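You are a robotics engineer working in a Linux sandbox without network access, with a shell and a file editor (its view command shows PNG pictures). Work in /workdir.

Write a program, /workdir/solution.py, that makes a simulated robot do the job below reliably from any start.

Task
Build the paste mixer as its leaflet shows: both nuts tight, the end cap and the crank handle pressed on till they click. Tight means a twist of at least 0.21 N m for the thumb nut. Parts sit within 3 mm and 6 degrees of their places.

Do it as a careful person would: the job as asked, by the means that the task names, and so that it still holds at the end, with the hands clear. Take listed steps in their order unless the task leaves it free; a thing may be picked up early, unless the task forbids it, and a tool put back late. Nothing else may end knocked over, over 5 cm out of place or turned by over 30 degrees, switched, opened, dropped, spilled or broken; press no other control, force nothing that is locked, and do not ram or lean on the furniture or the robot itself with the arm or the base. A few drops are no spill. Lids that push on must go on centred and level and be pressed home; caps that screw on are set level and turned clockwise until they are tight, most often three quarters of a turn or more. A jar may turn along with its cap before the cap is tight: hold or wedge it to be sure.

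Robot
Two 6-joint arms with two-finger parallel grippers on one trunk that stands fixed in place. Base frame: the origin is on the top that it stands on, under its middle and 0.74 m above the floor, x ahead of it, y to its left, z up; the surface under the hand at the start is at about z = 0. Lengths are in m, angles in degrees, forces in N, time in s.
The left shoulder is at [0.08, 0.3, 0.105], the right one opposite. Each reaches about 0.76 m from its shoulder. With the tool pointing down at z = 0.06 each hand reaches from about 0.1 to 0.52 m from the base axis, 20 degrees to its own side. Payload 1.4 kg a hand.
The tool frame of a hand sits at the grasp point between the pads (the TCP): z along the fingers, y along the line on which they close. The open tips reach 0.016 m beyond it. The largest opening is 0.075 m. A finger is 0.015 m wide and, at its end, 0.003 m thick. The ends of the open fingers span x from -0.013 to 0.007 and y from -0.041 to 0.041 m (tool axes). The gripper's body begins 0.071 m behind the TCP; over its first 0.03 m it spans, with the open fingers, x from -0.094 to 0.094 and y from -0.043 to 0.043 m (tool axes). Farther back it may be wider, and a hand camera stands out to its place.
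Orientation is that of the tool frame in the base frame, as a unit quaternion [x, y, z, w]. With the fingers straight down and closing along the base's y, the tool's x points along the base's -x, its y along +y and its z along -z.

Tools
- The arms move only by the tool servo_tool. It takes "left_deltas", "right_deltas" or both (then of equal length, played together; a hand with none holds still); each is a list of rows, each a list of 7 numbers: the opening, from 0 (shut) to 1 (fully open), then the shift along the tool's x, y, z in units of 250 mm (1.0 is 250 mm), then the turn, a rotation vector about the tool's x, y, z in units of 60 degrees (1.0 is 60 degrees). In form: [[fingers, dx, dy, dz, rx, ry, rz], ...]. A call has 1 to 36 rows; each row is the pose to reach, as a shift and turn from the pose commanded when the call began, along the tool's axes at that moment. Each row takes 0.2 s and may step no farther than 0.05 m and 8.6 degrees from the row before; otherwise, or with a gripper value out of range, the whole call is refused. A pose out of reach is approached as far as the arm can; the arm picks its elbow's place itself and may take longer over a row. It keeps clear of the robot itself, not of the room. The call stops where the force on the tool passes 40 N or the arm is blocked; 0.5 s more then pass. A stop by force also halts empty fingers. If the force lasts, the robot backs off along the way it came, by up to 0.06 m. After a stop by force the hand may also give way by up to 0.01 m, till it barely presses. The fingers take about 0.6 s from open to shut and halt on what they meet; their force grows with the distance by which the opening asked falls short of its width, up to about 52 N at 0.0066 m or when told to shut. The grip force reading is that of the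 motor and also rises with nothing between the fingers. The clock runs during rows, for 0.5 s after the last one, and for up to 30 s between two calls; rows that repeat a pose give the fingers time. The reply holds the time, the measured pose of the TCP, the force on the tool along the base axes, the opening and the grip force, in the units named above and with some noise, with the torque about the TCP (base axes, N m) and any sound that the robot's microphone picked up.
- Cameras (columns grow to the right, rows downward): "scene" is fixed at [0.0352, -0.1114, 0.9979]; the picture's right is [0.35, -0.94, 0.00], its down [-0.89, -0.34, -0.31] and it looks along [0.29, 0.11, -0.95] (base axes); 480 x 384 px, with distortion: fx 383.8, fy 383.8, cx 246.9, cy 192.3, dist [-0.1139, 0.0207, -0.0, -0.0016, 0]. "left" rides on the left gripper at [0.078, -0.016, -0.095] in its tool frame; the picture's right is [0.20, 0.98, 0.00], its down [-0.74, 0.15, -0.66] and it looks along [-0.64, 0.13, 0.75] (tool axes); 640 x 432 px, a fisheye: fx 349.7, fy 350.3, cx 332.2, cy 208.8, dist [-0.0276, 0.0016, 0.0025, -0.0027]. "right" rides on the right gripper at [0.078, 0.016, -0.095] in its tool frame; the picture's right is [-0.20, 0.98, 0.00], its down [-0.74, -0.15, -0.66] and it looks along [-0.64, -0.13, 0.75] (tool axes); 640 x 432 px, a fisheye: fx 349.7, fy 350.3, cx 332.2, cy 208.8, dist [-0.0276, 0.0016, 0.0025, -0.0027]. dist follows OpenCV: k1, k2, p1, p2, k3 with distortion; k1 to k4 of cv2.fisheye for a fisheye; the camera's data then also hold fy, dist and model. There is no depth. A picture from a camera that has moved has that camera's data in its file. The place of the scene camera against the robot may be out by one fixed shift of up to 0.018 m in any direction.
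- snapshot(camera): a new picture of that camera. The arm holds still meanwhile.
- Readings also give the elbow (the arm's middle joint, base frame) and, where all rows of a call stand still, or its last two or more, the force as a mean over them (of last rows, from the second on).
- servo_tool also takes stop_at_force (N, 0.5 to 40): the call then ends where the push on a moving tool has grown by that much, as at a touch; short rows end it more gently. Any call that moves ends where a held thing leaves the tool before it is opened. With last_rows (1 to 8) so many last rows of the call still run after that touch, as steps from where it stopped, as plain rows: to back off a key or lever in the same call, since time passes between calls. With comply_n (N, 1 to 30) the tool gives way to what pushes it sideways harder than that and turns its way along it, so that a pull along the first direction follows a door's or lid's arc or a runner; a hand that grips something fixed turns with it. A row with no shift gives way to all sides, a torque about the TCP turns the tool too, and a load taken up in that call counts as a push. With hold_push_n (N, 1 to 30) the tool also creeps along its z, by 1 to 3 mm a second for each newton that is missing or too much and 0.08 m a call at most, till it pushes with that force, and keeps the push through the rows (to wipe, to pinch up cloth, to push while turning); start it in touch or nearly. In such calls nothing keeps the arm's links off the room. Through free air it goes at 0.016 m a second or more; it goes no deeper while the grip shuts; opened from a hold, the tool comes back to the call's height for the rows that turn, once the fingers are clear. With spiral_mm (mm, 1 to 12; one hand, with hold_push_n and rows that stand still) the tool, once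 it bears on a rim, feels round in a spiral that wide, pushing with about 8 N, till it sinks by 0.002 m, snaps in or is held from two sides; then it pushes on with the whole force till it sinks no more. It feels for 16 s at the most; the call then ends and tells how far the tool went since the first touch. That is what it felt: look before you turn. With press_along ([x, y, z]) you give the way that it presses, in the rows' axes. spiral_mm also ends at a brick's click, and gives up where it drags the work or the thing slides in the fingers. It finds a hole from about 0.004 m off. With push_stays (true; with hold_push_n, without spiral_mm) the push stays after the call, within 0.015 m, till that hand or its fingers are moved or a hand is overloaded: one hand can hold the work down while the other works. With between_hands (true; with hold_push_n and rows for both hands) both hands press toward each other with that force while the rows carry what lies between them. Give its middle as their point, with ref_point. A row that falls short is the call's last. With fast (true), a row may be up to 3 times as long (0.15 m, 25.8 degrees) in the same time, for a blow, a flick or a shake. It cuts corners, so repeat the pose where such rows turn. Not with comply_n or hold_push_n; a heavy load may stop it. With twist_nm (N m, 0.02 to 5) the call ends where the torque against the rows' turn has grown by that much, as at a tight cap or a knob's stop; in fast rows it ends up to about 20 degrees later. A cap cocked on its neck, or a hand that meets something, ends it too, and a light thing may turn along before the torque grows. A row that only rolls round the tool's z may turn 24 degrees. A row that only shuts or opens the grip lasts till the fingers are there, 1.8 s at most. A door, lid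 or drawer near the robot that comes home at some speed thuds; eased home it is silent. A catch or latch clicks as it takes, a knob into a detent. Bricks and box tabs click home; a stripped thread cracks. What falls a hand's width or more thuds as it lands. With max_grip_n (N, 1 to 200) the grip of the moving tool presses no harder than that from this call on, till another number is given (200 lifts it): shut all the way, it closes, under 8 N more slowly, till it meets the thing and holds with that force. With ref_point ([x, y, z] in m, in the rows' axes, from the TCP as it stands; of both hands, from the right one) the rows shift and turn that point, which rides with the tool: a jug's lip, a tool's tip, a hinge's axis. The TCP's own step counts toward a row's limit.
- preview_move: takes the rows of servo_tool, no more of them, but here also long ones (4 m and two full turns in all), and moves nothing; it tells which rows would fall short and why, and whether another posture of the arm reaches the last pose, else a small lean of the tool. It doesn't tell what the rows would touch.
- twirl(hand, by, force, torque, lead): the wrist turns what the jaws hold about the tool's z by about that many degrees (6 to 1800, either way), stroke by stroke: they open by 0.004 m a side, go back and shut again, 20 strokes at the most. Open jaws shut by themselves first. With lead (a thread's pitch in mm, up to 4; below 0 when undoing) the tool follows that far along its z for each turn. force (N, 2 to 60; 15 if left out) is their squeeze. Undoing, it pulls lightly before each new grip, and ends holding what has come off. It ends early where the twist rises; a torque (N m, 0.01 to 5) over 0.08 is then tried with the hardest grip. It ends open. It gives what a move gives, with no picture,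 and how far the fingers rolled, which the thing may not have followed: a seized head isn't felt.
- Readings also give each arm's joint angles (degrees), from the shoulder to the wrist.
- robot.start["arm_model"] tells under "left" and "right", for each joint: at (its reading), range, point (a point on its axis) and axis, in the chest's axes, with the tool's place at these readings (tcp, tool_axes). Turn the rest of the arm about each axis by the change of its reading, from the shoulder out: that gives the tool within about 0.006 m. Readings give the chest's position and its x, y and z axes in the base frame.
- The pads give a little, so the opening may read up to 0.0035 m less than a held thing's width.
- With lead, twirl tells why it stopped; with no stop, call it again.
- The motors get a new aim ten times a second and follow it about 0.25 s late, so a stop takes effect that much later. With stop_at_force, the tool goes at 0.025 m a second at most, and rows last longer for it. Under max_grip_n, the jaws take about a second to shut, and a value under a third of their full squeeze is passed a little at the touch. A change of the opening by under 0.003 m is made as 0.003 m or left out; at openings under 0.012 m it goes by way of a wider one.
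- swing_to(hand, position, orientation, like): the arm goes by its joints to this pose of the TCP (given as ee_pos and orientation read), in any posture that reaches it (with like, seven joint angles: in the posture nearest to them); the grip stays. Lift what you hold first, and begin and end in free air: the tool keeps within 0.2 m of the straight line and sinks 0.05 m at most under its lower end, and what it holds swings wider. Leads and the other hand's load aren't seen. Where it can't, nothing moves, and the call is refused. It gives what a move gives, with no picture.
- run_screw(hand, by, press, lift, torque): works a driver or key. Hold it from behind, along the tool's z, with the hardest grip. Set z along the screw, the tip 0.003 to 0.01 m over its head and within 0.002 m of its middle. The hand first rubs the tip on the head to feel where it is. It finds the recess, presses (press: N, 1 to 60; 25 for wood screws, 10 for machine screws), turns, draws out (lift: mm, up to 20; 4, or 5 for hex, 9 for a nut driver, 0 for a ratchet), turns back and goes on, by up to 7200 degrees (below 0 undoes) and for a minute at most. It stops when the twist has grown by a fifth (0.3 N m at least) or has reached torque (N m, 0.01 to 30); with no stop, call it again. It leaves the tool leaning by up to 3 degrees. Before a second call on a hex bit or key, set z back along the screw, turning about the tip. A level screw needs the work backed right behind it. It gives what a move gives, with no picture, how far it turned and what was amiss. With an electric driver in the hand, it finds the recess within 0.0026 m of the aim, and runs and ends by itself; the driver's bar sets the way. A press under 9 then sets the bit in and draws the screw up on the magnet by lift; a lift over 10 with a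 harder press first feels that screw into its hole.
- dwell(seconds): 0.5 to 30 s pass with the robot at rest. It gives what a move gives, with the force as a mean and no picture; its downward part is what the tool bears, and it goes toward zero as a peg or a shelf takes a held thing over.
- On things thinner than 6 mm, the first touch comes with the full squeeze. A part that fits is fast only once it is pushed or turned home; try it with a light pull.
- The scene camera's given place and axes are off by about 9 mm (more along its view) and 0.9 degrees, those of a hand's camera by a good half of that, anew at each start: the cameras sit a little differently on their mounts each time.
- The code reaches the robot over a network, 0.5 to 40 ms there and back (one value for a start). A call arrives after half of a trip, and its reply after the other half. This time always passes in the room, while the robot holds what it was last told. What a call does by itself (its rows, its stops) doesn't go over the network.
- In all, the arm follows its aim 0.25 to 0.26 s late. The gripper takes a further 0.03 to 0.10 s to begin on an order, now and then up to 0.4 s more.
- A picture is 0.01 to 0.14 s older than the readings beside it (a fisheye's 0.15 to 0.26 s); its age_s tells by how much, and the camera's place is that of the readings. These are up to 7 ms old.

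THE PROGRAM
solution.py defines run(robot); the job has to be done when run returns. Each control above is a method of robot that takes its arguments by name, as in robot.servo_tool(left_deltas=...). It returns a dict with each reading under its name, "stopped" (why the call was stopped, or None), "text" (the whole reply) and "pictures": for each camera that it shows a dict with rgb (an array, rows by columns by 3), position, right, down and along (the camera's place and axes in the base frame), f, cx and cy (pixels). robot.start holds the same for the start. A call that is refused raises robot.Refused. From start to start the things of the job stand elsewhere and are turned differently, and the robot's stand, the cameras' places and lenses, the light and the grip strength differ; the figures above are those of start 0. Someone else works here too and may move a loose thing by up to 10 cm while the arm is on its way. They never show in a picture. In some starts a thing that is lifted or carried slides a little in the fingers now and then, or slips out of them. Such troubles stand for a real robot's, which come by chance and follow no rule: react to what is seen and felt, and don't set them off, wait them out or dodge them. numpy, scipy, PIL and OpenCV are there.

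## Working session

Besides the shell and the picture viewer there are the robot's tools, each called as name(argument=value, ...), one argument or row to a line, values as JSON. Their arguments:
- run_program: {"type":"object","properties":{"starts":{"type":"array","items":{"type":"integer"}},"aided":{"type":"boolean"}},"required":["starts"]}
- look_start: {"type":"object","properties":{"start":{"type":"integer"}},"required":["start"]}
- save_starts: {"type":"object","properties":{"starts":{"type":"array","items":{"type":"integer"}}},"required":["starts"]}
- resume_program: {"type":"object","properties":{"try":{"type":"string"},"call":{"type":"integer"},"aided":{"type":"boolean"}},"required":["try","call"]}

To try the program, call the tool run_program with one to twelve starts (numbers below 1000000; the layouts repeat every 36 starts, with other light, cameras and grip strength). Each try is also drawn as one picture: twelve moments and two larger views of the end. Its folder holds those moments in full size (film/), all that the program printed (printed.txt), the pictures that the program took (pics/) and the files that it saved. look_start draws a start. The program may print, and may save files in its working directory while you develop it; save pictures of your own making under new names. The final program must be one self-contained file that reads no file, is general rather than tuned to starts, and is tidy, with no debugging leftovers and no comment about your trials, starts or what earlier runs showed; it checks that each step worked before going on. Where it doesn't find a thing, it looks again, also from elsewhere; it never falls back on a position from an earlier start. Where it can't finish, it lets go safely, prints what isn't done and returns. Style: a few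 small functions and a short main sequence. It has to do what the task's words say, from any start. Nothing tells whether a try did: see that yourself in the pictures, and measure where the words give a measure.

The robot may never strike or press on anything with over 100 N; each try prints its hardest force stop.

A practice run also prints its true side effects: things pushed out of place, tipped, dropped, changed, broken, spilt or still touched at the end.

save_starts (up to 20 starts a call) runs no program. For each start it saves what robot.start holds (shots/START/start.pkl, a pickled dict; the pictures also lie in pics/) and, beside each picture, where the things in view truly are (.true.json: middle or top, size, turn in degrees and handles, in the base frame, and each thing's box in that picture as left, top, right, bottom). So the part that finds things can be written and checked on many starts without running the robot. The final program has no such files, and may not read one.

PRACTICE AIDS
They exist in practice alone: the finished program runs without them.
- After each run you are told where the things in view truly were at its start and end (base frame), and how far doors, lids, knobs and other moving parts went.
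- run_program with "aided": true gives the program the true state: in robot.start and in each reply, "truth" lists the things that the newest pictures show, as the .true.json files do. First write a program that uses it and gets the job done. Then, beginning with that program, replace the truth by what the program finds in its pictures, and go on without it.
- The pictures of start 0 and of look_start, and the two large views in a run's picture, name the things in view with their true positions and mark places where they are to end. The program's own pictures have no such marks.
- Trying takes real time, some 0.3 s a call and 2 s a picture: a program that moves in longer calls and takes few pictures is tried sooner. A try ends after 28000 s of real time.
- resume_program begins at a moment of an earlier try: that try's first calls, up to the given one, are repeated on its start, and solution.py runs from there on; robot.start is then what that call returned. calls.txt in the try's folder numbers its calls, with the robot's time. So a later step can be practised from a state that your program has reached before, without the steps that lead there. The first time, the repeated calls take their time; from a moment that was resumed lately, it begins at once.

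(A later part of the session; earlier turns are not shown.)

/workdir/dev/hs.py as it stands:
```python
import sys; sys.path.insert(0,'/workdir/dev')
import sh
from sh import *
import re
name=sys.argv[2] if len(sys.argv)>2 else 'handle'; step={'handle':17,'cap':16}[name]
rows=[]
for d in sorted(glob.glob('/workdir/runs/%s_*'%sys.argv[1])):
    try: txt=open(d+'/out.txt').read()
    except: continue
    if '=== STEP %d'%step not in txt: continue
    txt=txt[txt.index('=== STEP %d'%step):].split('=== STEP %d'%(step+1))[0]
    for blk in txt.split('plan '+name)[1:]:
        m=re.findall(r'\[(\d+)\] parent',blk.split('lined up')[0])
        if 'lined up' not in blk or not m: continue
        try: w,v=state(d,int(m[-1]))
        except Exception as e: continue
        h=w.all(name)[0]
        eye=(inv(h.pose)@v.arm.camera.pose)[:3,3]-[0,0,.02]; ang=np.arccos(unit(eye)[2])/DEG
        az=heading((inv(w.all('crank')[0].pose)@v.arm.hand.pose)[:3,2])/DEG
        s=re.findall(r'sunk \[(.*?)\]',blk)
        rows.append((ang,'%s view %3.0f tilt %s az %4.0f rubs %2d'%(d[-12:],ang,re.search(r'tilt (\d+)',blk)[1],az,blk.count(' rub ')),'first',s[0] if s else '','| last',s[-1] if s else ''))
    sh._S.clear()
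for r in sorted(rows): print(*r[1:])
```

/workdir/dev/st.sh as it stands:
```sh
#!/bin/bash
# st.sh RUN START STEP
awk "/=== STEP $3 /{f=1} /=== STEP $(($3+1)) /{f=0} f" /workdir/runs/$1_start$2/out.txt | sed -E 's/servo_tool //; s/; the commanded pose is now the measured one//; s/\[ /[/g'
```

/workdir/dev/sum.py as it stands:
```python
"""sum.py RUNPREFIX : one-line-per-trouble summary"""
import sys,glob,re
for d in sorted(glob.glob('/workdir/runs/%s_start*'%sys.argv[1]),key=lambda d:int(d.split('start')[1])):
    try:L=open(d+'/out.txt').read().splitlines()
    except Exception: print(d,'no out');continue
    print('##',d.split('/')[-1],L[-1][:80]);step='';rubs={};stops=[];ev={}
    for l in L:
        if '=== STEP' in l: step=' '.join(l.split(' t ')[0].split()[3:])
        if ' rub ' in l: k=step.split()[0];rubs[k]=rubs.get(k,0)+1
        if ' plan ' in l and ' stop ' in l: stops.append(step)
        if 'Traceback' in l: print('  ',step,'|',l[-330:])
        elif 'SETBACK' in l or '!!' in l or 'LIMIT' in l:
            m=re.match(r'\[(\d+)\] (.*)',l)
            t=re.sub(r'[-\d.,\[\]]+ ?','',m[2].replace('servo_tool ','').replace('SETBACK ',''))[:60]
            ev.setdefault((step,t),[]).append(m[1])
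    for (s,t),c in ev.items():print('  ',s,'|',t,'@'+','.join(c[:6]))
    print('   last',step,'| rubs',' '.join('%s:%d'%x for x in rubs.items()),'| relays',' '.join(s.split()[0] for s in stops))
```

run_program(
  starts=[425,426,427,428,430,434,436,437,439,456,458,460],
  aided=true,
)

```text
start 425: the program ran to its end; ended at 1284 s after 1129 calls; force stops 0; side effects: none; picture: runs/055_start425/film.png
truly, at the start (base frame, m): mixer base middle [0.355, 0.03, 0.066], turned -90.0 degrees; mixer bowl middle [0.229, 0.279, 0.024], turned -87.0 degrees; gear deck middle [0.406, 0.294, 0.025], turned -94.0 degrees; gear cover middle [0.487, 0.288, 0.015], turned -94.0 degrees; long sleeve middle [0.225, -0.092, 0.028], turned 136.0 degrees; short sleeve middle [0.474, 0.107, 0.015], turned -176.0 degrees; beater middle [0.455, -0.359, 0.013], turned -63.0 degrees; small gear middle [0.665, -0.126, 0.01], turned 49.0 degrees; long sleeve middle [0.191, 0.042, 0.028], turned -101.0 degrees; short sleeve middle [0.458, -0.04, 0.015], turned -34.0 degrees; beater middle [0.312, -0.394, 0.013], turned -13.0 degrees; small gear middle [0.297, -0.209, 0.01], turned -178.0 degrees; bush middle [0.096, 0.089, 0.004], turned -78.0 degrees; drive gear middle [0.324, -0.293, 0.035], turned -5.0 degrees; crank arm middle [0.381, -0.181, 0.015], turned 70.0 degrees; thumb nut middle [0.142, -0.056, 0.007], turned 177.0 degrees
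truly, at the end (base frame, m): mixer base middle [0.355, 0.03, 0.066], turned -90.0 degrees; mixer bowl middle [0.354, 0.031, 0.04], turned 167.0 degrees; gear deck middle [0.355, 0.03, 0.085], turned -90.0 degrees; gear cover middle [0.355, 0.03, 0.11], turned -90.0 degrees; long sleeve middle [0.355, -0.074, 0.044], turned 136.0 degrees; short sleeve middle [0.355, -0.074, 0.093], turned -4.0 degrees; bush middle [0.355, -0.031, 0.082], turned -123.0 degrees; drive gear middle [0.355, -0.032, 0.121], turned 0.0 degrees; crank arm middle [0.355, -0.055, 0.148], turned -90.0 degrees; thumb nut middle [0.355, -0.074, 0.12], turned 168.0 degrees; thumb nut middle [0.355, 0.134, 0.12], turned 81.0 degrees; crank handle middle [0.355, -0.079, 0.156], turned -164.0 degrees; end cap middle [0.355, -0.034, 0.153], turned -10.0 degrees; column middle [0.265, -0.535, 0.024], turned -90.0 degrees; dome middle [0.365, -0.555, 0.029], turned -90.0 degrees; plate rest middle [0.445, 0.291, 0.006], turned -94.0 degrees
The paste mixer is built.

start 426: the program ran to its end; ended at 1285 s after 1134 calls; force stops 0; side effects: none; picture: runs/055_start426/film.png
truly, at the start (base frame, m): mixer base middle [0.36, 0.125, 0.066], turned -93.0 degrees; mixer bowl middle [0.196, 0.426, 0.024], turned -84.0 degrees; gear deck middle [0.384, 0.398, 0.025], turned -80.0 degrees; gear cover middle [0.464, 0.412, 0.015], turned -80.0 degrees; long sleeve middle [0.157, 0.174, 0.028], turned -156.0 degrees; short sleeve middle [0.49, -0.014, 0.015], turned 72.0 degrees; beater middle [0.223, -0.24, 0.013], turned 36.0 degrees; small gear middle [0.359, -0.162, 0.01], turned -66.0 degrees; long sleeve middle [0.123, 0.104, 0.028], turned 113.0 degrees; short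 sleeve middle [0.287, -0.058, 0.015], turned 8.0 degrees; beater middle [0.24, -0.139, 0.013], turned -124.0 degrees; small gear middle [0.373, -0.069, 0.01], turned -121.0 degrees; bush middle [0.489, -0.189, 0.004], turned -40.0 degrees; drive gear middle [0.11, 0.022, 0.035], turned 96.0 degrees; crank arm middle [0.501, 0.125, 0.015], turned 132.0 degrees; thumb nut middle [0.248, 0.214, 0.007], turned 156.0 degrees
truly, at the end (base frame, m): mixer base middle [0.36, 0.126, 0.066], turned -93.0 degrees; mixer bowl middle [0.36, 0.125, 0.04], turned -132.0 degrees; gear deck middle [0.361, 0.125, 0.085], turned -93.0 degrees; gear cover middle [0.36, 0.126, 0.11], turned -93.0 degrees; short sleeve middle [0.366, 0.229, 0.093], turned 129.0 degrees; beater middle [0.36, 0.107, 0.064], turned 132.0 degrees; small gear middle [0.362, 0.144, 0.095], turned -63.0 degrees; long sleeve middle [0.356, 0.022, 0.044], turned 96.0 degrees; short sleeve middle [0.355, 0.021, 0.093], turned -10.0 degrees; beater middle [0.362, 0.144, 0.064], turned 117.0 degrees; small gear middle [0.36, 0.107, 0.095], turned -138.0 degrees; drive gear middle [0.357, 0.065, 0.12], turned 178.0 degrees; crank arm middle [0.357, 0.043, 0.148], turned -92.0 degrees; thumb nut middle [0.365, 0.229, 0.12], turned -171.0 degrees; thumb nut middle [0.355, 0.022, 0.12], turned -151.0 degrees; crank handle middle [0.356, 0.019, 0.157], turned -59.0 degrees
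Setback: the bush was not where it had been seen
The paste mixer is built.

start 427: the program ran to its end; ended at 1318 s after 1163 calls; force stops 0; side effects: none; picture: runs/055_start427/film.png
truly, at the start (base frame, m): mixer base middle [0.355, 0.13, 0.066], turned -90.0 degrees; mixer bowl middle [0.21, 0.387, 0.024], turned -9.0 degrees; gear deck middle [0.397, 0.451, 0.025], turned -96.0 degrees; gear cover middle [0.479, 0.442, 0.015], turned -96.0 degrees; long sleeve middle [0.235, 0.173, 0.028], turned -136.0 degrees; short sleeve middle [0.119, -0.125, 0.015], turned -68.0 degrees; beater middle [0.475, 0.025, 0.013], turned -26.0 degrees; small gear middle [0.212, 0.028, 0.01], turned 90.0 degrees; long sleeve middle [0.506, 0.155, 0.028], turned 121.0 degrees; short sleeve middle [0.461, 0.172, 0.015], turned 118.0 degrees; beater middle [0.265, -0.142, 0.013], turned 80.0 degrees; small gear middle [0.358, -0.108, 0.01], turned 89.0 degrees; bush middle [0.465, -0.248, 0.004], turned 111.0 degrees; drive gear middle [0.134, 0.065, 0.035], turned 120.0 degrees; crank arm middle [0.303, -0.049, 0.015], turned 95.0 degrees; thumb nut middle [0.181, 0.153, 0.007], turned -175.0 degrees
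truly, at the end (base frame, m): mixer base middle [0.355, 0.13, 0.066], turned -90.0 degrees; mixer bowl middle [0.354, 0.13, 0.04], turned -39.0 degrees; gear deck middle [0.355, 0.131, 0.085], turned -90.0 degrees; gear cover middle [0.355, 0.13, 0.11], turned -90.0 degrees; long sleeve middle [0.355, 0.234, 0.044], turned -76.0 degrees; drive gear middle [0.355, 0.068, 0.121], turned 179.0 degrees; crank arm middle [0.355, 0.045, 0.148], turned -91.0 degrees; thumb nut middle [0.355, 0.026, 0.12], turned 146.0 degrees; thumb nut middle [0.355, 0.234, 0.12], turned -104.0 degrees; crank handle middle [0.355, 0.021, 0.156], turned -137.0 degrees; end cap middle [0.356, 0.066, 0.153], turned -112.0 degrees; column middle [0.265, -0.435, 0.024], turned -90.0 degrees; boiler middle [0.27, -0.54, 0.033], turned -90.0 degrees; dome middle [0.365, -0.455, 0.029], turned -90.0 degrees; plate rest middle [0.437, 0.446, 0.006], turned -96.0 degrees; petal basket middle [0.375, -0.55, 0.025], turned -90.0 degrees
The paste mixer is built.

start 428: the program ran to its end; ended at 1214 s after 1079 calls; force stops 0; side effects: none; picture: runs/055_start428/film.png
truly, at the start (base frame, m): mixer base middle [0.355, 0.53, 0.066], turned -90.0 degrees; mixer bowl middle [0.118, 0.684, 0.024], turned 11.0 degrees; gear deck middle [0.358, 0.828, 0.025], turned -97.0 degrees; gear cover middle [0.439, 0.819, 0.015], turned -97.0 degrees; long sleeve middle [0.503, 0.608, 0.028], turned 73.0 degrees; short sleeve middle [0.239, 0.57, 0.015], turned 101.0 degrees; beater middle [0.54, 0.198, 0.013], turned -66.0 degrees; small gear middle [0.482, 0.461, 0.01], turned -75.0 degrees; long sleeve middle [0.509, 0.555, 0.028], turned 40.0 degrees; short sleeve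 middle [0.219, 0.516, 0.015], turned -50.0 degrees; beater middle [0.391, 0.346, 0.013], turned -34.0 degrees; small gear middle [0.335, 0.215, 0.01], turned 48.0 degrees; drive gear middle [0.258, 0.192, 0.035], turned -97.0 degrees; crank arm middle [0.129, 0.497, 0.015], turned -56.0 degrees; thumb nut middle [0.286, 0.341, 0.007], turned 98.0 degrees; thumb nut middle [0.183, 0.23, 0.007], turned 50.0 degrees
truly, at the end (base frame, m): mixer base middle [0.355, 0.53, 0.066], turned -90.0 degrees; mixer bowl middle [0.355, 0.53, 0.04], turned -35.0 degrees; gear deck middle [0.355, 0.53, 0.085], turned -90.0 degrees; gear cover middle [0.355, 0.53, 0.11], turned -90.0 degrees; drive gear middle [0.355, 0.468, 0.121], turned -89.0 degrees; crank arm middle [0.355, 0.445, 0.148], turned -89.0 degrees; thumb nut middle [0.355, 0.634, 0.12], turned 165.0 degrees; thumb nut middle [0.355, 0.426, 0.12], turned -90.0 degrees; crank handle middle [0.356, 0.421, 0.156], turned -111.0 degrees; end cap middle [0.355, 0.466, 0.153], turned 26.0 degrees; flask middle [0.26, -0.545, 0.028], turned -90.0 degrees; boiler middle [0.27, -0.14, 0.033], turned -90.0 degrees; cooler cup middle [0.35, -0.55, 0.028], turned -90.0 degrees; petal basket middle [0.375, -0.15, 0.025], turned -90.0 degrees; beater block middle [0.465, 0.295, 0.03], turned -90.0 degrees; cooling coil middle [0.445, -0.547, 0.064], turned -90.0 degrees
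The paste mixer is built.

start 430: the program ran to its end; ended at 1276 s after 1141 calls; force stops 0; side effects: none; picture: runs/055_start430/film.png
truly, at the start (base frame, m): mixer base middle [0.332, -0.068, 0.066], turned -91.0 degrees; mixer bowl middle [0.181, 0.155, 0.024], turned 119.0 degrees; gear deck middle [0.404, 0.218, 0.025], turned -90.0 degrees; gear cover middle [0.486, 0.218, 0.015], turned -90.0 degrees; long sleeve middle [0.293, 0.157, 0.028], turned 147.0 degrees; short sleeve middle [0.411, -0.227, 0.015], turned 40.0 degrees; beater middle [0.366, -0.438, 0.013], turned -21.0 degrees; small gear middle [0.544, -0.23, 0.01], turned -87.0 degrees; long sleeve middle [0.227, -0.169, 0.028], turned 16.0 degrees; short sleeve middle [0.492, 0.013, 0.015], turned -89.0 degrees; beater middle [0.376, -0.296, 0.013], turned 90.0 degrees; small gear middle [0.151, -0.38, 0.01], turned -80.0 degrees; bush middle [0.214, -0.331, 0.004], turned 120.0 degrees; drive gear middle [0.277, -0.282, 0.035], turned -155.0 degrees; crank arm middle [0.46, 0.065, 0.015], turned 8.0 degrees; thumb nut middle [0.168, 0.03, 0.007], turned -77.0 degrees
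truly, at the end (base frame, m): mixer base middle [0.332, -0.068, 0.066], turned -91.0 degrees; mixer bowl middle [0.331, -0.068, 0.04], turned 89.0 degrees; gear deck middle [0.332, -0.068, 0.085], turned -91.0 degrees; gear cover middle [0.332, -0.068, 0.11], turned -91.0 degrees; short sleeve middle [0.33, -0.172, 0.093], turned 84.0 degrees; beater middle [0.332, -0.086, 0.064], turned 74.0 degrees; small gear middle [0.332, -0.086, 0.095], turned -16.0 degrees; long sleeve middle [0.33, -0.172, 0.044], turned 90.0 degrees; beater middle [0.332, -0.05, 0.064], turned 119.0 degrees; drive gear middle [0.331, -0.13, 0.121], turned -89.0 degrees; crank arm middle [0.331, -0.152, 0.148], turned -89.0 degrees; thumb nut middle [0.33, -0.172, 0.12], turned -151.0 degrees; crank handle middle [0.331, -0.176, 0.156], turned -77.0 degrees; end cap middle [0.331, -0.131, 0.153], turned -169.0 degrees; beater block middle [0.465, -0.305, 0.03], turned -90.0 degrees; column middle [0.265, -0.635, 0.024], turned -90.0 degrees
The paste mixer is built.

start 434: the program ran to its end; ended at 1280 s after 1156 calls; force stops 0; side effects: none; picture: runs/055_start434/film.png
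truly, at the start (base frame, m): mixer base middle [0.305, 0.13, 0.066], turned -90.0 degrees; mixer bowl middle [0.183, 0.349, 0.024], turned -96.0 degrees; gear deck middle [0.339, 0.414, 0.025], turned -87.0 degrees; gear cover middle [0.421, 0.419, 0.015], turned -87.0 degrees; long sleeve middle [0.121, 0.129, 0.028], turned -154.0 degrees; short sleeve middle [0.221, 0.446, 0.015], turned -25.0 degrees; beater middle [0.43, 0.162, 0.013], turned 128.0 degrees; small gear middle [0.346, -0.179, 0.01], turned 94.0 degrees; long sleeve middle [0.405, 0.245, 0.028], turned -35.0 degrees; short sleeve middle [0.16, 0.177, 0.015], turned 91.0 degrees; beater middle [0.439, 0.006, 0.013], turned -170.0 degrees; small gear middle [0.376, -0.32, 0.01], turned 131.0 degrees; bush middle [0.538, -0.142, 0.004], turned 5.0 degrees; drive gear middle [0.225, -0.063, 0.035], turned -101.0 degrees; thumb nut middle [0.33, -0.122, 0.007], turned -102.0 degrees; crank handle middle [0.323, -0.034, 0.011], turned -69.0 degrees
truly, at the end (base frame, m): mixer base middle [0.305, 0.13, 0.066], turned -90.0 degrees; mixer bowl middle [0.304, 0.129, 0.04], turned -109.0 degrees; gear deck middle [0.305, 0.13, 0.085], turned -90.0 degrees; gear cover middle [0.305, 0.13, 0.11], turned -90.0 degrees; long sleeve middle [0.305, 0.026, 0.044], turned -64.0 degrees; small gear middle [0.306, 0.112, 0.095], turned 105.0 degrees; short sleeve middle [0.305, 0.234, 0.093], turned -180.0 degrees; small gear middle [0.305, 0.149, 0.095], turned 119.0 degrees; drive gear middle [0.305, 0.068, 0.121], turned -90.0 degrees; crank arm middle [0.305, 0.046, 0.148], turned -90.0 degrees; thumb nut middle [0.305, 0.234, 0.12], turned -6.0 degrees; crank handle middle [0.305, 0.022, 0.156],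 turned 134.0 degrees; end cap middle [0.305, 0.067, 0.153], turned -87.0 degrees; column middle [0.215, -0.435, 0.024], turned -90.0 degrees; dome middle [0.315, -0.455, 0.029], turned -90.0 degrees; boiler middle [0.22, -0.54, 0.033], turned -90.0 degrees
Setback: the small gear cannot reach its place in this grip
The paste mixer is built.

start 436: the program ran to its end; ended at 1255 s after 1116 calls; force stops 0; side effects: none; picture: runs/055_start436/film.png
truly, at the start (base frame, m): mixer base middle [0.341, -0.104, 0.066], turned -81.0 degrees; mixer bowl middle [0.158, 0.164, 0.024], turned -122.0 degrees; gear deck middle [0.383, 0.21, 0.025], turned -78.0 degrees; gear cover middle [0.463, 0.227, 0.015], turned -78.0 degrees; long sleeve middle [0.096, -0.047, 0.028], turned 106.0 degrees; beater middle [0.472, 0.019, 0.013], turned 32.0 degrees; small gear middle [0.255, -0.418, 0.01], turned 133.0 degrees; long sleeve middle [0.164, 0.036, 0.028], turned 55.0 degrees; short sleeve middle [0.38, -0.332, 0.015], turned 103.0 degrees; beater middle [0.493, -0.453, 0.013], turned -144.0 degrees; bush middle [0.503, -0.14, 0.004], turned -8.0 degrees; drive gear middle [0.293, -0.321, 0.035], turned 10.0 degrees; crank arm middle [0.215, -0.176, 0.015], turned 114.0 degrees; thumb nut middle [0.214, -0.333, 0.007], turned -33.0 degrees; thumb nut middle [0.476, -0.192, 0.007], turned 107.0 degrees; crank handle middle [0.5, -0.066, 0.011], turned -150.0 degrees
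truly, at the end (base frame, m): mixer base middle [0.341, -0.104, 0.066], turned -81.0 degrees; mixer bowl middle [0.341, -0.104, 0.04], turned -158.0 degrees; gear deck middle [0.341, -0.103, 0.085], turned -81.0 degrees; gear cover middle [0.341, -0.104, 0.11], turned -81.0 degrees; long sleeve middle [0.357, -0.207, 0.044], turned -50.0 degrees; short sleeve middle [0.324, -0.001, 0.093], turned -99.0 degrees; beater middle [0.339, -0.085, 0.064], turned 145.0 degrees; small gear middle [0.339, -0.085, 0.095], turned 145.0 degrees; long sleeve middle [0.324, -0.001, 0.044], turned 79.0 degrees; short sleeve middle [0.357, -0.207, 0.093], turned 67.0 degrees; beater middle [0.344, -0.122, 0.064], turned 56.0 degrees; small gear middle [0.343, -0.122, 0.095], turned 147.0 degrees; drive gear middle [0.351, -0.165, 0.121], turned 11.0 degrees; crank arm middle [0.356, -0.188, 0.148], turned -79.0 degrees; thumb nut middle [0.357, -0.207, 0.12], turned -1.0 degrees; thumb nut middle [0.324, -0.001, 0.12], turned 79.0 degrees
The paste mixer is built.

start 437: the program ran to its end; ended at 1343 s after 1196 calls; force stops 0; side effects: none; picture: runs/055_start437/film.png
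truly, at the start (base frame, m): mixer base middle [0.355, -0.07, 0.066], turned -90.0 degrees; mixer bowl middle [0.158, 0.135, 0.024], turned 8.0 degrees; gear deck middle [0.396, 0.192, 0.025], turned -94.0 degrees; gear cover middle [0.477, 0.187, 0.015], turned -94.0 degrees; long sleeve middle [0.261, 0.127, 0.028], turned -134.0 degrees; short sleeve middle [0.345, -0.308, 0.015], turned -58.0 degrees; beater middle [0.59, -0.409, 0.013], turned 111.0 degrees; small gear middle [0.252, -0.254, 0.01], turned 169.0 degrees; long sleeve middle [0.22, -0.135, 0.028], turned -21.0 degrees; short sleeve middle [0.48, -0.008, 0.015], turned -121.0 degrees; small gear middle [0.205, -0.338, 0.01], turned -157.0 degrees; bush middle [0.249, -0.094, 0.004], turned 148.0 degrees; drive gear middle [0.408, -0.417, 0.035], turned -11.0 degrees; crank arm middle [0.074, -0.165, 0.015], turned -5.0 degrees; thumb nut middle [0.464, -0.187, 0.007], turned 19.0 degrees; thumb nut middle [0.163, 0.014, 0.007], turned 24.0 degrees
truly, at the end (base frame, m): mixer base middle [0.355, -0.07, 0.066], turned -90.0 degrees; mixer bowl middle [0.354, -0.071, 0.04], turned -21.0 degrees; gear deck middle [0.354, -0.071, 0.085], turned -90.0 degrees; gear cover middle [0.354, -0.07, 0.11], turned -90.0 degrees; long sleeve middle [0.355, 0.034, 0.044], turned -120.0 degrees; short sleeve middle [0.354, -0.174, 0.093], turned 46.0 degrees; beater middle [0.354, -0.052, 0.064], turned 30.0 degrees; small gear middle [0.354, -0.089, 0.095], turned 131.0 degrees; long sleeve middle [0.355, -0.174, 0.044], turned 8.0 degrees; beater middle [0.354, -0.089, 0.064], turned 134.0 degrees; drive gear middle [0.354, -0.132, 0.12], turned 2.0 degrees; crank arm middle [0.355, -0.154, 0.148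], turned -88.0 degrees; thumb nut middle [0.354, -0.174, 0.12], turned -21.0 degrees; thumb nut middle [0.355, 0.034, 0.12], turned 30.0 degrees; crank handle middle [0.355, -0.178, 0.157], turned -175.0 degrees; end cap middle [0.354, -0.133, 0.153], turned 4.0 degrees
Setback: the small gear cannot reach its place in this grip
The paste mixer is built.

start 439: the program ran to its end; ended at 1286 s after 1125 calls; force stops 0; side effects: none; picture: runs/055_start439/film.png
truly, at the start (base frame, m): mixer base middle [0.346, -0.016, 0.066], turned -92.0 degrees; mixer bowl middle [0.227, 0.202, 0.024], turned 170.0 degrees; gear deck middle [0.399, 0.319, 0.024], turned 97.0 degrees; gear cover middle [0.476, 0.268, 0.015], turned -90.0 degrees; long sleeve middle [0.236, 0.09, 0.028], turned 42.0 degrees; beater middle [0.338, -0.186, 0.013], turned 77.0 degrees; long sleeve middle [0.246, -0.019, 0.028], turned -147.0 degrees; short sleeve middle [0.416, 0.148, 0.015], turned 178.0 degrees; beater middle [0.278, -0.237, 0.013], turned -109.0 degrees; small gear middle [0.477, 0.021, 0.01], turned 132.0 degrees; bush middle [0.21, 0.034, 0.004], turned 146.0 degrees; drive gear middle [0.429, -0.486, 0.035], turned -113.0 degrees; crank arm middle [0.346, -0.308, 0.015], turned 54.0 degrees; thumb nut middle [0.21, -0.084, 0.007], turned 111.0 degrees; thumb nut middle [0.493, -0.072, 0.007], turned 77.0 degrees; crank handle middle [0.259, -0.315, 0.011], turned 178.0 degrees
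truly, at the end (base frame, m): mixer base middle [0.346, -0.016, 0.066], turned -92.0 degrees; mixer bowl middle [0.345, -0.017, 0.04], turned 167.0 degrees; gear deck middle [0.346, -0.015, 0.085], turned -92.0 degrees; gear cover middle [0.346, -0.015, 0.11], turned -92.0 degrees; long sleeve middle [0.349, 0.088, 0.044], turned 41.0 degrees; short sleeve middle [0.343, -0.12, 0.093], turned 115.0 degrees; beater middle [0.346, 0.003, 0.064], turned 118.0 degrees; small gear middle [0.346, 0.003, 0.095], turned -62.0 degrees; long sleeve middle [0.343, -0.12, 0.044], turned -163.0 degrees; short sleeve middle [0.349, 0.088, 0.093], turned 162.0 degrees; beater middle [0.346, -0.033, 0.064], turned -107.0 degrees; small gear middle [0.346, -0.033, 0.095], turned 163.0 degrees; bush middle [0.344, -0.076, 0.082], turned 120.0 degrees; drive gear middle [0.344, -0.077, 0.121], turned -3.0 degrees; crank arm middle [0.343, -0.1, 0.148], turned -93.0 degrees; thumb nut middle [0.343, -0.12, 0.12], turned 72.0 degrees
The paste mixer is built.

start 456: the program ran to its end; ended at 1200 s after 1030 calls; force stops 0; side effects: none; picture: runs/055_start456/film.png
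truly, at the start (base frame, m): mixer base middle [0.367, 0.421, 0.066], turned -93.0 degrees; mixer bowl middle [0.167, 0.637, 0.024], turned -130.0 degrees; gear deck middle [0.381, 0.728, 0.024], turned -72.0 degrees; gear cover middle [0.491, 0.724, 0.015], turned -92.0 degrees; long sleeve middle [0.245, 0.239, 0.028], turned 34.0 degrees; short sleeve middle [0.294, 0.214, 0.015], turned 36.0 degrees; beater middle [0.227, 0.324, 0.013], turned -172.0 degrees; small gear middle [0.131, 0.18, 0.01], turned 57.0 degrees; long sleeve middle [0.47, 0.409, 0.028], turned -39.0 degrees; short sleeve middle [0.239, 0.466, 0.015], turned -134.0 degrees; beater middle [0.45, 0.007, 0.013], turned -116.0 degrees; small gear middle [0.087, 0.425, 0.01], turned 69.0 degrees; bush middle [0.546, 0.098, 0.004], turned -41.0 degrees; drive gear middle [0.228, 0.043, 0.035], turned 59.0 degrees; crank arm middle [0.374, 0.105, 0.015], turned 55.0 degrees; thumb nut middle [0.187, 0.244, 0.007], turned 0.0 degrees
truly, at the end (base frame, m): mixer base middle [0.367, 0.421, 0.066], turned -93.0 degrees; mixer bowl middle [0.366, 0.421, 0.04], turned -161.0 degrees; gear deck middle [0.368, 0.422, 0.085], turned -93.0 degrees; gear cover middle [0.367, 0.421, 0.11], turned -93.0 degrees; drive gear middle [0.364, 0.359, 0.121], turned 179.0 degrees; crank arm middle [0.364, 0.337, 0.148], turned -91.0 degrees; thumb nut middle [0.362, 0.317, 0.12], turned -143.0 degrees; thumb nut middle [0.372, 0.525, 0.12], turned -51.0 degrees; crank handle middle [0.363, 0.313, 0.156], turned -124.0 degrees; end cap middle [0.364, 0.358, 0.153], turned -155.0 degrees; boiler middle [0.27, -0.24, 0.033], turned -90.0 degrees; petal basket middle [0.375, -0.25, 0.025], turned -90.0 degrees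; column middle [0.265, -0.135, 0.024], turned -90.0 degrees; dome middle [0.365, -0.155, 0.029], turned -90.0 degrees; flask middle [0.26, -0.645, 0.028], turned -90.0 degrees; swan neck middle [0.465, -0.18, 0.058], turned -90.0 degrees
The paste mixer is built.

start 458: the program ran to its end; ended at 1284 s after 1111 calls; force stops 0; side effects: none; picture: runs/055_start458/film.png
truly, at the start (base frame, m): mixer base middle [0.362, 0.133, 0.066], turned -93.0 degrees; mixer bowl middle [0.169, 0.424, 0.024], turned -72.0 degrees; gear deck middle [0.413, 0.409, 0.025], turned -92.0 degrees; gear cover middle [0.495, 0.407, 0.015], turned -92.0 degrees; long sleeve middle [0.493, 0.095, 0.028], turned -10.0 degrees; short sleeve middle [0.506, 0.143, 0.015], turned 108.0 degrees; beater middle [0.32, -0.041, 0.013], turned -139.0 degrees; small gear middle [0.246, -0.215, 0.01], turned -129.0 degrees; long sleeve middle [0.237, -0.023, 0.028], turned -110.0 degrees; short sleeve middle [0.257, 0.119, 0.015], turned -7.0 degrees; beater middle [0.47, -0.23, 0.013], turned 8.0 degrees; small gear middle [0.38, -0.351, 0.01], turned -55.0 degrees; bush middle [0.364, -0.179, 0.004], turned 177.0 degrees; drive gear middle [0.29, -0.119, 0.035], turned -80.0 degrees; crank arm middle [0.498, -0.021, 0.015], turned -29.0 degrees; thumb nut middle [0.223, -0.096, 0.007], turned -149.0 degrees
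truly, at the end (base frame, m): mixer base middle [0.362, 0.133, 0.066], turned -93.0 degrees; mixer bowl middle [0.361, 0.133, 0.04], turned 119.0 degrees; gear deck middle [0.362, 0.134, 0.085], turned -93.0 degrees; gear cover middle [0.362, 0.134, 0.11], turned -93.0 degrees; drive gear middle [0.359, 0.072, 0.121], turned -92.0 degrees; crank arm middle [0.359, 0.049, 0.148], turned -92.0 degrees; thumb nut middle [0.357, 0.03, 0.12], turned -141.0 degrees; thumb nut middle [0.367, 0.237, 0.12], turned 127.0 degrees; crank handle middle [0.358, 0.025, 0.156], turned -42.0 degrees; end cap middle [0.36, 0.07, 0.153], turned 92.0 degrees; column middle [0.265, -0.435, 0.024], turned -90.0 degrees; boiler middle [0.27, -0.54, 0.033], turned -90.0 degrees; dome middle [0.365, -0.455, 0.029], turned -90.0 degrees; petal basket middle [0.375, -0.55, 0.025], turned -90.0 degrees; plate rest middle [0.453, 0.408, 0.006], turned -92.0 degrees; swan neck middle [0.465, -0.48, 0.058], turned -90.0 degrees
The paste mixer is built.

start 460: the program ran to its end; ended at 1449 s after 1266 calls; force stops 0; side effects: none; picture: runs/055_start460/film.png
truly, at the start (base frame, m): mixer base middle [0.412, 0.113, 0.066], turned 89.0 degrees; mixer bowl middle [0.271, 0.351, 0.024], turned -84.0 degrees; gear deck middle [0.411, 0.382, 0.025], turned -88.0 degrees; gear cover middle [0.493, 0.385, 0.015], turned -88.0 degrees; long sleeve middle [0.261, 0.222, 0.028], turned 59.0 degrees; beater middle [0.287, -0.213, 0.013], turned 28.0 degrees; small gear middle [0.167, 0.126, 0.01], turned 165.0 degrees; long sleeve middle [0.287, 0.016, 0.028], turned -5.0 degrees; short sleeve middle [0.07, 0.083, 0.015], turned 180.0 degrees; beater middle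 [0.397, -0.18, 0.013], turned 120.0 degrees; small gear middle [0.542, -0.133, 0.01], turned -124.0 degrees; bush middle [0.16, -0.108, 0.004], turned -171.0 degrees; drive gear middle [0.176, 0.033, 0.035], turned 80.0 degrees; crank arm middle [0.357, -0.098, 0.015], turned 60.0 degrees; thumb nut middle [0.304, 0.138, 0.007], turned -164.0 degrees; thumb nut middle [0.248, -0.066, 0.007], turned -57.0 degrees
truly, at the end (base frame, m): mixer base middle [0.412, 0.113, 0.066], turned 89.0 degrees; mixer bowl middle [0.412, 0.112, 0.04], turned 154.0 degrees; gear deck middle [0.412, 0.114, 0.085], turned -91.0 degrees; gear cover middle [0.412, 0.113, 0.11], turned -91.0 degrees; long sleeve middle [0.414, 0.217, 0.044], turned 104.0 degrees; short sleeve middle [0.414, 0.216, 0.093], turned 171.0 degrees; long sleeve middle [0.41, 0.009, 0.044], turned -5.0 degrees; small gear middle [0.413, 0.133, 0.095], turned -61.0 degrees; drive gear middle [0.411, 0.051, 0.121], turned 88.0 degrees; crank arm middle [0.41, 0.028, 0.148], turned -92.0 degrees; thumb nut middle [0.414, 0.217, 0.12], turned -128.0 degrees; thumb nut middle [0.41, 0.009, 0.12], turned -66.0 degrees; crank handle middle [0.409, 0.004, 0.156], turned 117.0 degrees; end cap middle [0.41, 0.049, 0.153], turned 19.0 degrees; column middle [0.265, -0.435, 0.024], turned -90.0 degrees; boiler middle [0.27, -0.54, 0.033], turned -90.0 degrees
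Setback: the small gear was not where it had been seen
The paste mixer is built.
```

```bash
cd /workdir; python3 dev/hs.py 055; python3 dev/sum.py 055 | grep -v "heard''" | cut -c1-200; for s in 425 437 460; do dev/st.sh 055 $s 17 | grep -v " rub \| press " | cut -c1-170; done
```

```text
055_start430 view  33 tilt 68 az  180 rubs  0 first  0.4 -1.5 -0.2 | last  0.4 -1.5 -0.2
055_start428 view  33 tilt 68 az  165 rubs  1 first  0.1 -1.5 16.8 | last  0.4 -1.7 1.1
055_start426 view  35 tilt 69 az -150 rubs  0 first -0.3 0.3 0.5 | last -0.3 0.3 0.5
055_start456 view  35 tilt 71 az  150 rubs  0 first  0.2 -1.2 1.1 | last  0.2 -1.2 1.1
055_start425 view  35 tilt 67 az  105 rubs  0 first -0.1 0. 3.4 | last -0.1 0. 3.4
055_start458 view  36 tilt 70 az -150 rubs  1 first  0.6 0.5 17.  | last 1.1 1. 1. 
055_start436 view  40 tilt 77 az  150 rubs  0 first  0.1 -0.3 -0.7 | last  0.1 -0.3 -0.7
055_start434 view  67 tilt 31 az   40 rubs  0 first  0.5 -0.1 0.6 | last  0.5 -0.1 0.6
055_start460 view  91 tilt 51 az   46 rubs  0 first 0.9 0.1 1.3 | last 0.9 0.1 1.3
055_start439 view  91 tilt 53 az  120 rubs  0 first  2.6 -1.3 0.  | last  2.6 -1.3 0. 
055_start437 view  93 tilt 53 az  105 rubs  0 first  3.5 -0.7 0.7 | last  3.5 -0.7 0.7
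055_start427 view  97 tilt 58 az  135 rubs  0 first  1.2 -0.6 -0.3 | last  1.2 -0.6 -0.3
## 055_start425 [1129] END t 1284 real 2126 cpu 110
   last 19 bowl | rubs 1:1 13:1 | relays 6 15 17
## 055_start426 [1134] END t 1285 real 2237 cpu 97
   4 bush | the bush was not where it had been seen @352
   last 19 bowl | rubs 6:2 8:2 16:2 | relays 15
## 055_start427 [1163] END t 1318 real 2485 cpu 94
   14 nut | !! stopped in row (right hand): the held thing left the tool @940
   last 19 bowl | rubs 1:1 3:2 6:1 12:33 | relays 15
## 055_start428 [1079] END t 1214 real 2158 cpu 105
   last 19 bowl | rubs 5:1 12:3 17:1 | relays 17
## 055_start430 [1141] END t 1276 real 2165 cpu 105
   last 19 bowl | rubs 0:3 | relays 5 15 17
## 055_start434 [1156] END t 1280 real 2147 cpu 119
   9 small gear | the small gear cannot reach its place in this grip @567
   last 19 bowl | rubs 1:1 | relays 5 17 17
## 055_start436 [1116] END t 1255 real 2241 cpu 90
   last 19 bowl | rubs 1:1 5:34 | relays 5
## 055_start437 [1196] END t 1343 real 2264 cpu 108
   9 small gear | the small gear cannot reach its place in this grip @569
   last 19 bowl | rubs 0:7 1:2 6:1 | relays 5 15 17
## 055_start439 [1125] END t 1286 real 2217 cpu 106
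   last 19 bowl | rubs 6:1 13:1 | relays 5 15 17
## 055_start456 [1030] END t 1200 real 2056 cpu 97
   14 nut | !! stopped in row (left hand): the held thing left the tool; @846,848,850
   last 19 bowl | rubs 0:5 | relays 
## 055_start458 [1111] END t 1284 real 2259 cpu 108
   last 19 bowl | rubs 6:1 12:2 17:1 | relays 15 17
## 055_start460 [1266] END t 1449 real 2577 cpu 113
   9 small gear | the small gear was not where it had been seen @571
   13 nut | !! stopped in row (left hand): the held thing left the tool; @877,879
   14 nut | !! stopped in row (right hand): the held thing left the tool @1003
   last 19 bowl | rubs 0:1 6:15 9:30 | relays 5 15 17
[1014] === STEP 17 handle t 1156 real 1917 cpu 92
[1014] plan handle right cost 14.0 stop 28 tilt 128 aside -1
[1018] seen 1.00
[1021] seen 0.94
[1027] gripped handle width 21.0 off [0.8 -0.5 -1. ] | -
[1030] held 0.92 [0.7 -0.2 -1.1 0.3 -0.7 -0.2] w 21.0 mixer 1.00 | -
[1041] plan handle left cost 5.0 2 tilt 67 aside 0
[1046] seen 0.79
[1049] seen 0.58
[1055] gripped handle width 20.9 off [-1.4 -0.2 -1.3] | -
[1058] jolt handle 0.43 -> 0.86
[1058] jolt handle 0.86 -> 0.88
[1058] held 0.88 [2.1 0.1 -4. 0.3 -3.2 0.7] w 20.9 mixer 0.67 | -
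[1062] held 0.82 [0.1 -0. -0.2 0.1 0.1 0.1] w 20.9 mixer 0.69 | -
[1062] parent 0.93 [-1.6 0.4 49.1 -0. 1.2 0.6] | err [0.6 1.2 1.3] tilt 3/3 dyaw 0
[1067] held 0.85 [0.1 -0. -0.1 0. 0.1 0.1] w 20.9 mixer 0.74 | -
[1067] parent 0.91 [-2. 0.3 49.1 0. 1.1 0.3] | err [0.2 1. 1.3] tilt 3/3 dyaw -0
[1069] lined up [-0.1 -0.2 21.6]
[1073] sunk [-0.1 0. 3.4] skew [0. -0. 0.] [-0.1, -1.4, 0.8] | -
[1075] parent 0.91 [-2. 0.3 49.1 -0. 1. 1.7] | err [0.1 1.6 1.4] tilt 3/3 dyaw 0
[1079] crank 0.62 [61.1 1.3 135.5 -0.2 6.5 1.8] | err [-1.4 1. 0. ] tilt 7/5 dyaw 1
[1079] FITTED handle 0.83 [-0.7 -1. 3.2 0.4 -0.1 0. ] | -
[1084] aim [-0.9 -0.5 -0.5] 0.65
[1100] !! None [('heard', 'snap')]
[1105] crank 0.75 [62.1 1.4 135.4 -0. 8.1 0.5] | err [-0. 0.6 -0.7] tilt 8/5 dyaw 0
[1105] FITTED handle 0.75 [-0.5 -0.2 2.9 0. 0. 0. ] | -
[1081] === STEP 17 handle t 1218 real 2063 cpu 94
[1081] plan handle right cost 10.1 stop 23 tilt 92 aside 12
[1085] seen 0.99
[1088] seen 0.76
[1094] gripped handle width 20.9 off [0.6 -1.5 -0.8] | -
[1097] held 0.86 [0.1 -0. -1.3 -0.1 -2.2 0.3] w 20.9 mixer 0.89 | -
[1108] plan handle right cost 4.5 2 tilt 53 aside 0
[1112] seen 0.89
[1115] seen 0.85
[1120] gripped handle width 20.9 off [0.3 1. -0.7] | -
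[1123] held 0.98 [0.6 -0.2 -0.7 0. 1.4 -0.2] w 20.9 mixer 1.00 | -
[1127] held 0.91 [0.1 0. -0.2 -0.1 0.4 0. ] w 20.9 mixer 0.38 | -
[1127] parent 0.81 [-0.2 0.3 49. -0. 1.7 -0.5] | err [-0.1 1.4 1.6] tilt 2/2 dyaw -1
[1134] held 0.88 [0.1 0.1 -0. -0.3 0.4 -0.1] w 20.9 mixer 1.00 | -
[1134] parent 0.82 [-0.4 0.2 49. -0. 1.6 -0.9] | err [-0.3 1.2 1.6] tilt 2/2 dyaw -1
[1141] lined up [-0.1 0.8 22.1]
[1146] sunk [3.5 -0.7 0.7] skew [0. -0. 0.] [2.0, -2.4, 2.8] | -
[1148] parent 0.75 [-0.7 0.1 49. -0. 1.8 -0.8] | err [-0.6 -0.9 1.6] tilt 3/4 dyaw -6
[1152] crank 0.90 [61.9 0.9 135.5 -0.8 2.7 2.5] | err [-0.4 -0. 1.5] tilt 3/4 dyaw -6
[1152] FITTED handle 0.91 [-0.2 -1.2 1. 0.6 -0.3 -0. ] | -
[1155] aim [0.5 0. 0.4] 1.00
[1166] !! None [('heard', 'snap')]
[1171] crank 0.80 [62.4 -0.1 135.4 -0.8 4. 6. ] | err [0.2 0.3 0.9] tilt 4/5 dyaw -1
[1171] FITTED handle 0.85 [-0.2 -0.2 1.4 0.4 0.2 0. ] | -
[1151] === STEP 17 handle t 1322 real 2372 cpu 93
[1151] plan handle left cost 12.2 stop 22 tilt 109 aside 0
[1155] jolt base 0.02 -> 0.86
[1155] jolt base 0.86 -> 0.86
[1155] seen 0.66
[1158] jolt base 0.00 -> 0.71
[1158] jolt base 0.71 -> 0.73
[1158] seen 0.66
[1167] gripped handle width 20.8 off [-1.3 2.7 0.1] | -
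[1170] jolt base 0.25 -> 0.65
[1170] jolt base 0.65 -> 0.65
[1170] jolt handle 0.38 -> 0.74
[1170] jolt handle 0.74 -> 0.77
[1170] held 0.77 [2.6 -0.1 -2.9 0.1 -3.2 0. ] w 20.8 mixer 0.65 | -
[1181] plan handle left cost 4.5 2 tilt 51 aside 0
[1185] seen 0.91
[1188] seen 0.87
[1196] gripped handle width 20.8 off [0. -0.6 -0. ] | -
[1199] held 0.92 [0.1 0.2 -1.1 0.3 1.5 -0.1] w 20.8 mixer 1.00 | -
[1203] held 0.94 [0.1 -0.1 -0.1 0.1 0.6 0.2] w 20.8 mixer 1.00 | -
[1203] crank 0.74 [64.2 -0.8 135.4 0.1 4.5 -4.6] | err [2.2 -2. 0.7] tilt 4/5 dyaw -4
[1203] parent 0.82 [2. -1. 48.9 0.3 2.6 -4. ] | err [2.2 -2. 0.7] tilt 4/5 dyaw -4
[1210] held 0.94 [0.1 -0.1 -0. 0.1 0.4 0.2] w 20.8 mixer 1.00 | -
[1210] parent 0.81 [2.1 -1.3 48.9 0.8 2.4 -2.1] | err [2.3 -1.8 0.7] tilt 4/5 dyaw -1
[1211] lined up [-0.1 0.1 22.9]
[1215] sunk [0.9 0.1 1.3] skew [0. 0. 0.] [1.6, -1.1, 3.1] | -
[1217] crank 0.77 [63.4 0.3 135.8 2.6 4.6 1.3] | err [0.5 0.7 1. ] tilt 5/6 dyaw -1
[1217] parent 0.77 [1.4 -0.1 49.3 2.8 2.7 1.5] | err [0.5 0.7 1. ] tilt 5/6 dyaw -1
[1221] crank 0.92 [63.8 0.1 135.7 1.7 4.9 1.7] | err [1. -0.2 0.9] tilt 5/5 dyaw -1
[1221] FITTED handle 0.96 [0. -0. 1.9 -0.6 -0. -0. ] | -
[1225] aim [-1.1 0.3 -0.4] 0.68
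[1236] !! None [('heard', 'snap')]
[1241] crank 0.81 [63.4 -0.3 135.7 1.4 6. 2.6] | err [0.8 -0.2 0.5] tilt 6/5 dyaw 1
[1241] FITTED handle 0.70 [-0.4 -0.6 0.6 0. 0.1 0. ] | -
```

```bash
cd /workdir && dev/st.sh 055 456 14 | cut -c1-200 | tail -22; python3 dev/final.py; cp -r src bak/src_056; cp solution.py bak/final_056.py; grep -c DEV solution.py; wc -l solution.py
```

```text
[771] === STEP 14 nut t 861 real 1372 cpu 78
[771] plan nut left cost 3.2 2 tilt 12 aside 0
[775] seen 0.85
[778] seen 0.88
[784] gripped nut width 28.5 off [-0.4 0. -0.2] | err [-0.7 -1.5 0.1] tilt 0/0
[787] held 0.85 [0.4 0.1 -0.3 0.1 -0.5 0. ] w 28.5 mixer 1.00 | err [-0.6 -1.8 0.9] tilt 0/0
[791] held 0.83 [0.2 -0. -0.2 0.1 -0.5 0. ] w 28.5 mixer 0.93 | err [0.8 -0.3 0.5] tilt 1/0
[795] held 0.90 [0.1 0. -0.2 0.1 -0.3 0. ] w 28.5 mixer 0.91 | err [0. -0.7 0.2] tilt 1/1
[796] lined up [0.3 -0. 20.2]
[799] sunk [-1.3 0.1 6.7] skew [0. 0. 0.] [5.4, -2.1, 8.9] | err [-1.2 0.2 -0.3] tilt 1/0
[803] FITTED nut 0.91 [-0.4 0.2 7.4 0.8 0.5 -0.7] | err [-0.4 -0.2 0.4] tilt 1/0
[803] stroke left cost 4.1 tilt 20 degrees 160
[846] !! stopped in row 9 (left hand): the held thing left the tool
[848] !! stopped in row 5 (left hand): the held thing left the tool
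[850] !! stopped in row 5 (left hand): the held thing left the tool
[850] BOWL [-1. 0.] -161.0 [367. 421.] -93.0 0
[858] drags [0.09, 0.07, 0.07, 0.03, 0.1, 0.05, 0.09, 0.08, 0.12, 0.06, 0.04, 0.04, 0.03, -0.02, 0.01, 0.04, 0.27] [-0. -0.1 0.7] | err [-0. -0.6 0.7] tilt 1/0
[860] tighten 0.24 [-1.5 0.3 2.2] [-139.0]
[861] tighten 0.27 [-1.1 0.2 1.9] [-141.0]
[862] tighten 0.37 [-1.1 0.1 2.4] [-141.0]
[863] tighten 0.57 [-1.2 0.4 2.7] [-143.0]
[866] FITTED nut 0.86 [-0.2 -0.1 0.3 -0.2 1.3 -0.4] | err [-0.2 -0.5 0.3] tilt 1/0
undefined set()
unused {None, '_'}
attrs never read set()
2111 lines; longest 129
[]
0
2111 solution.py
```

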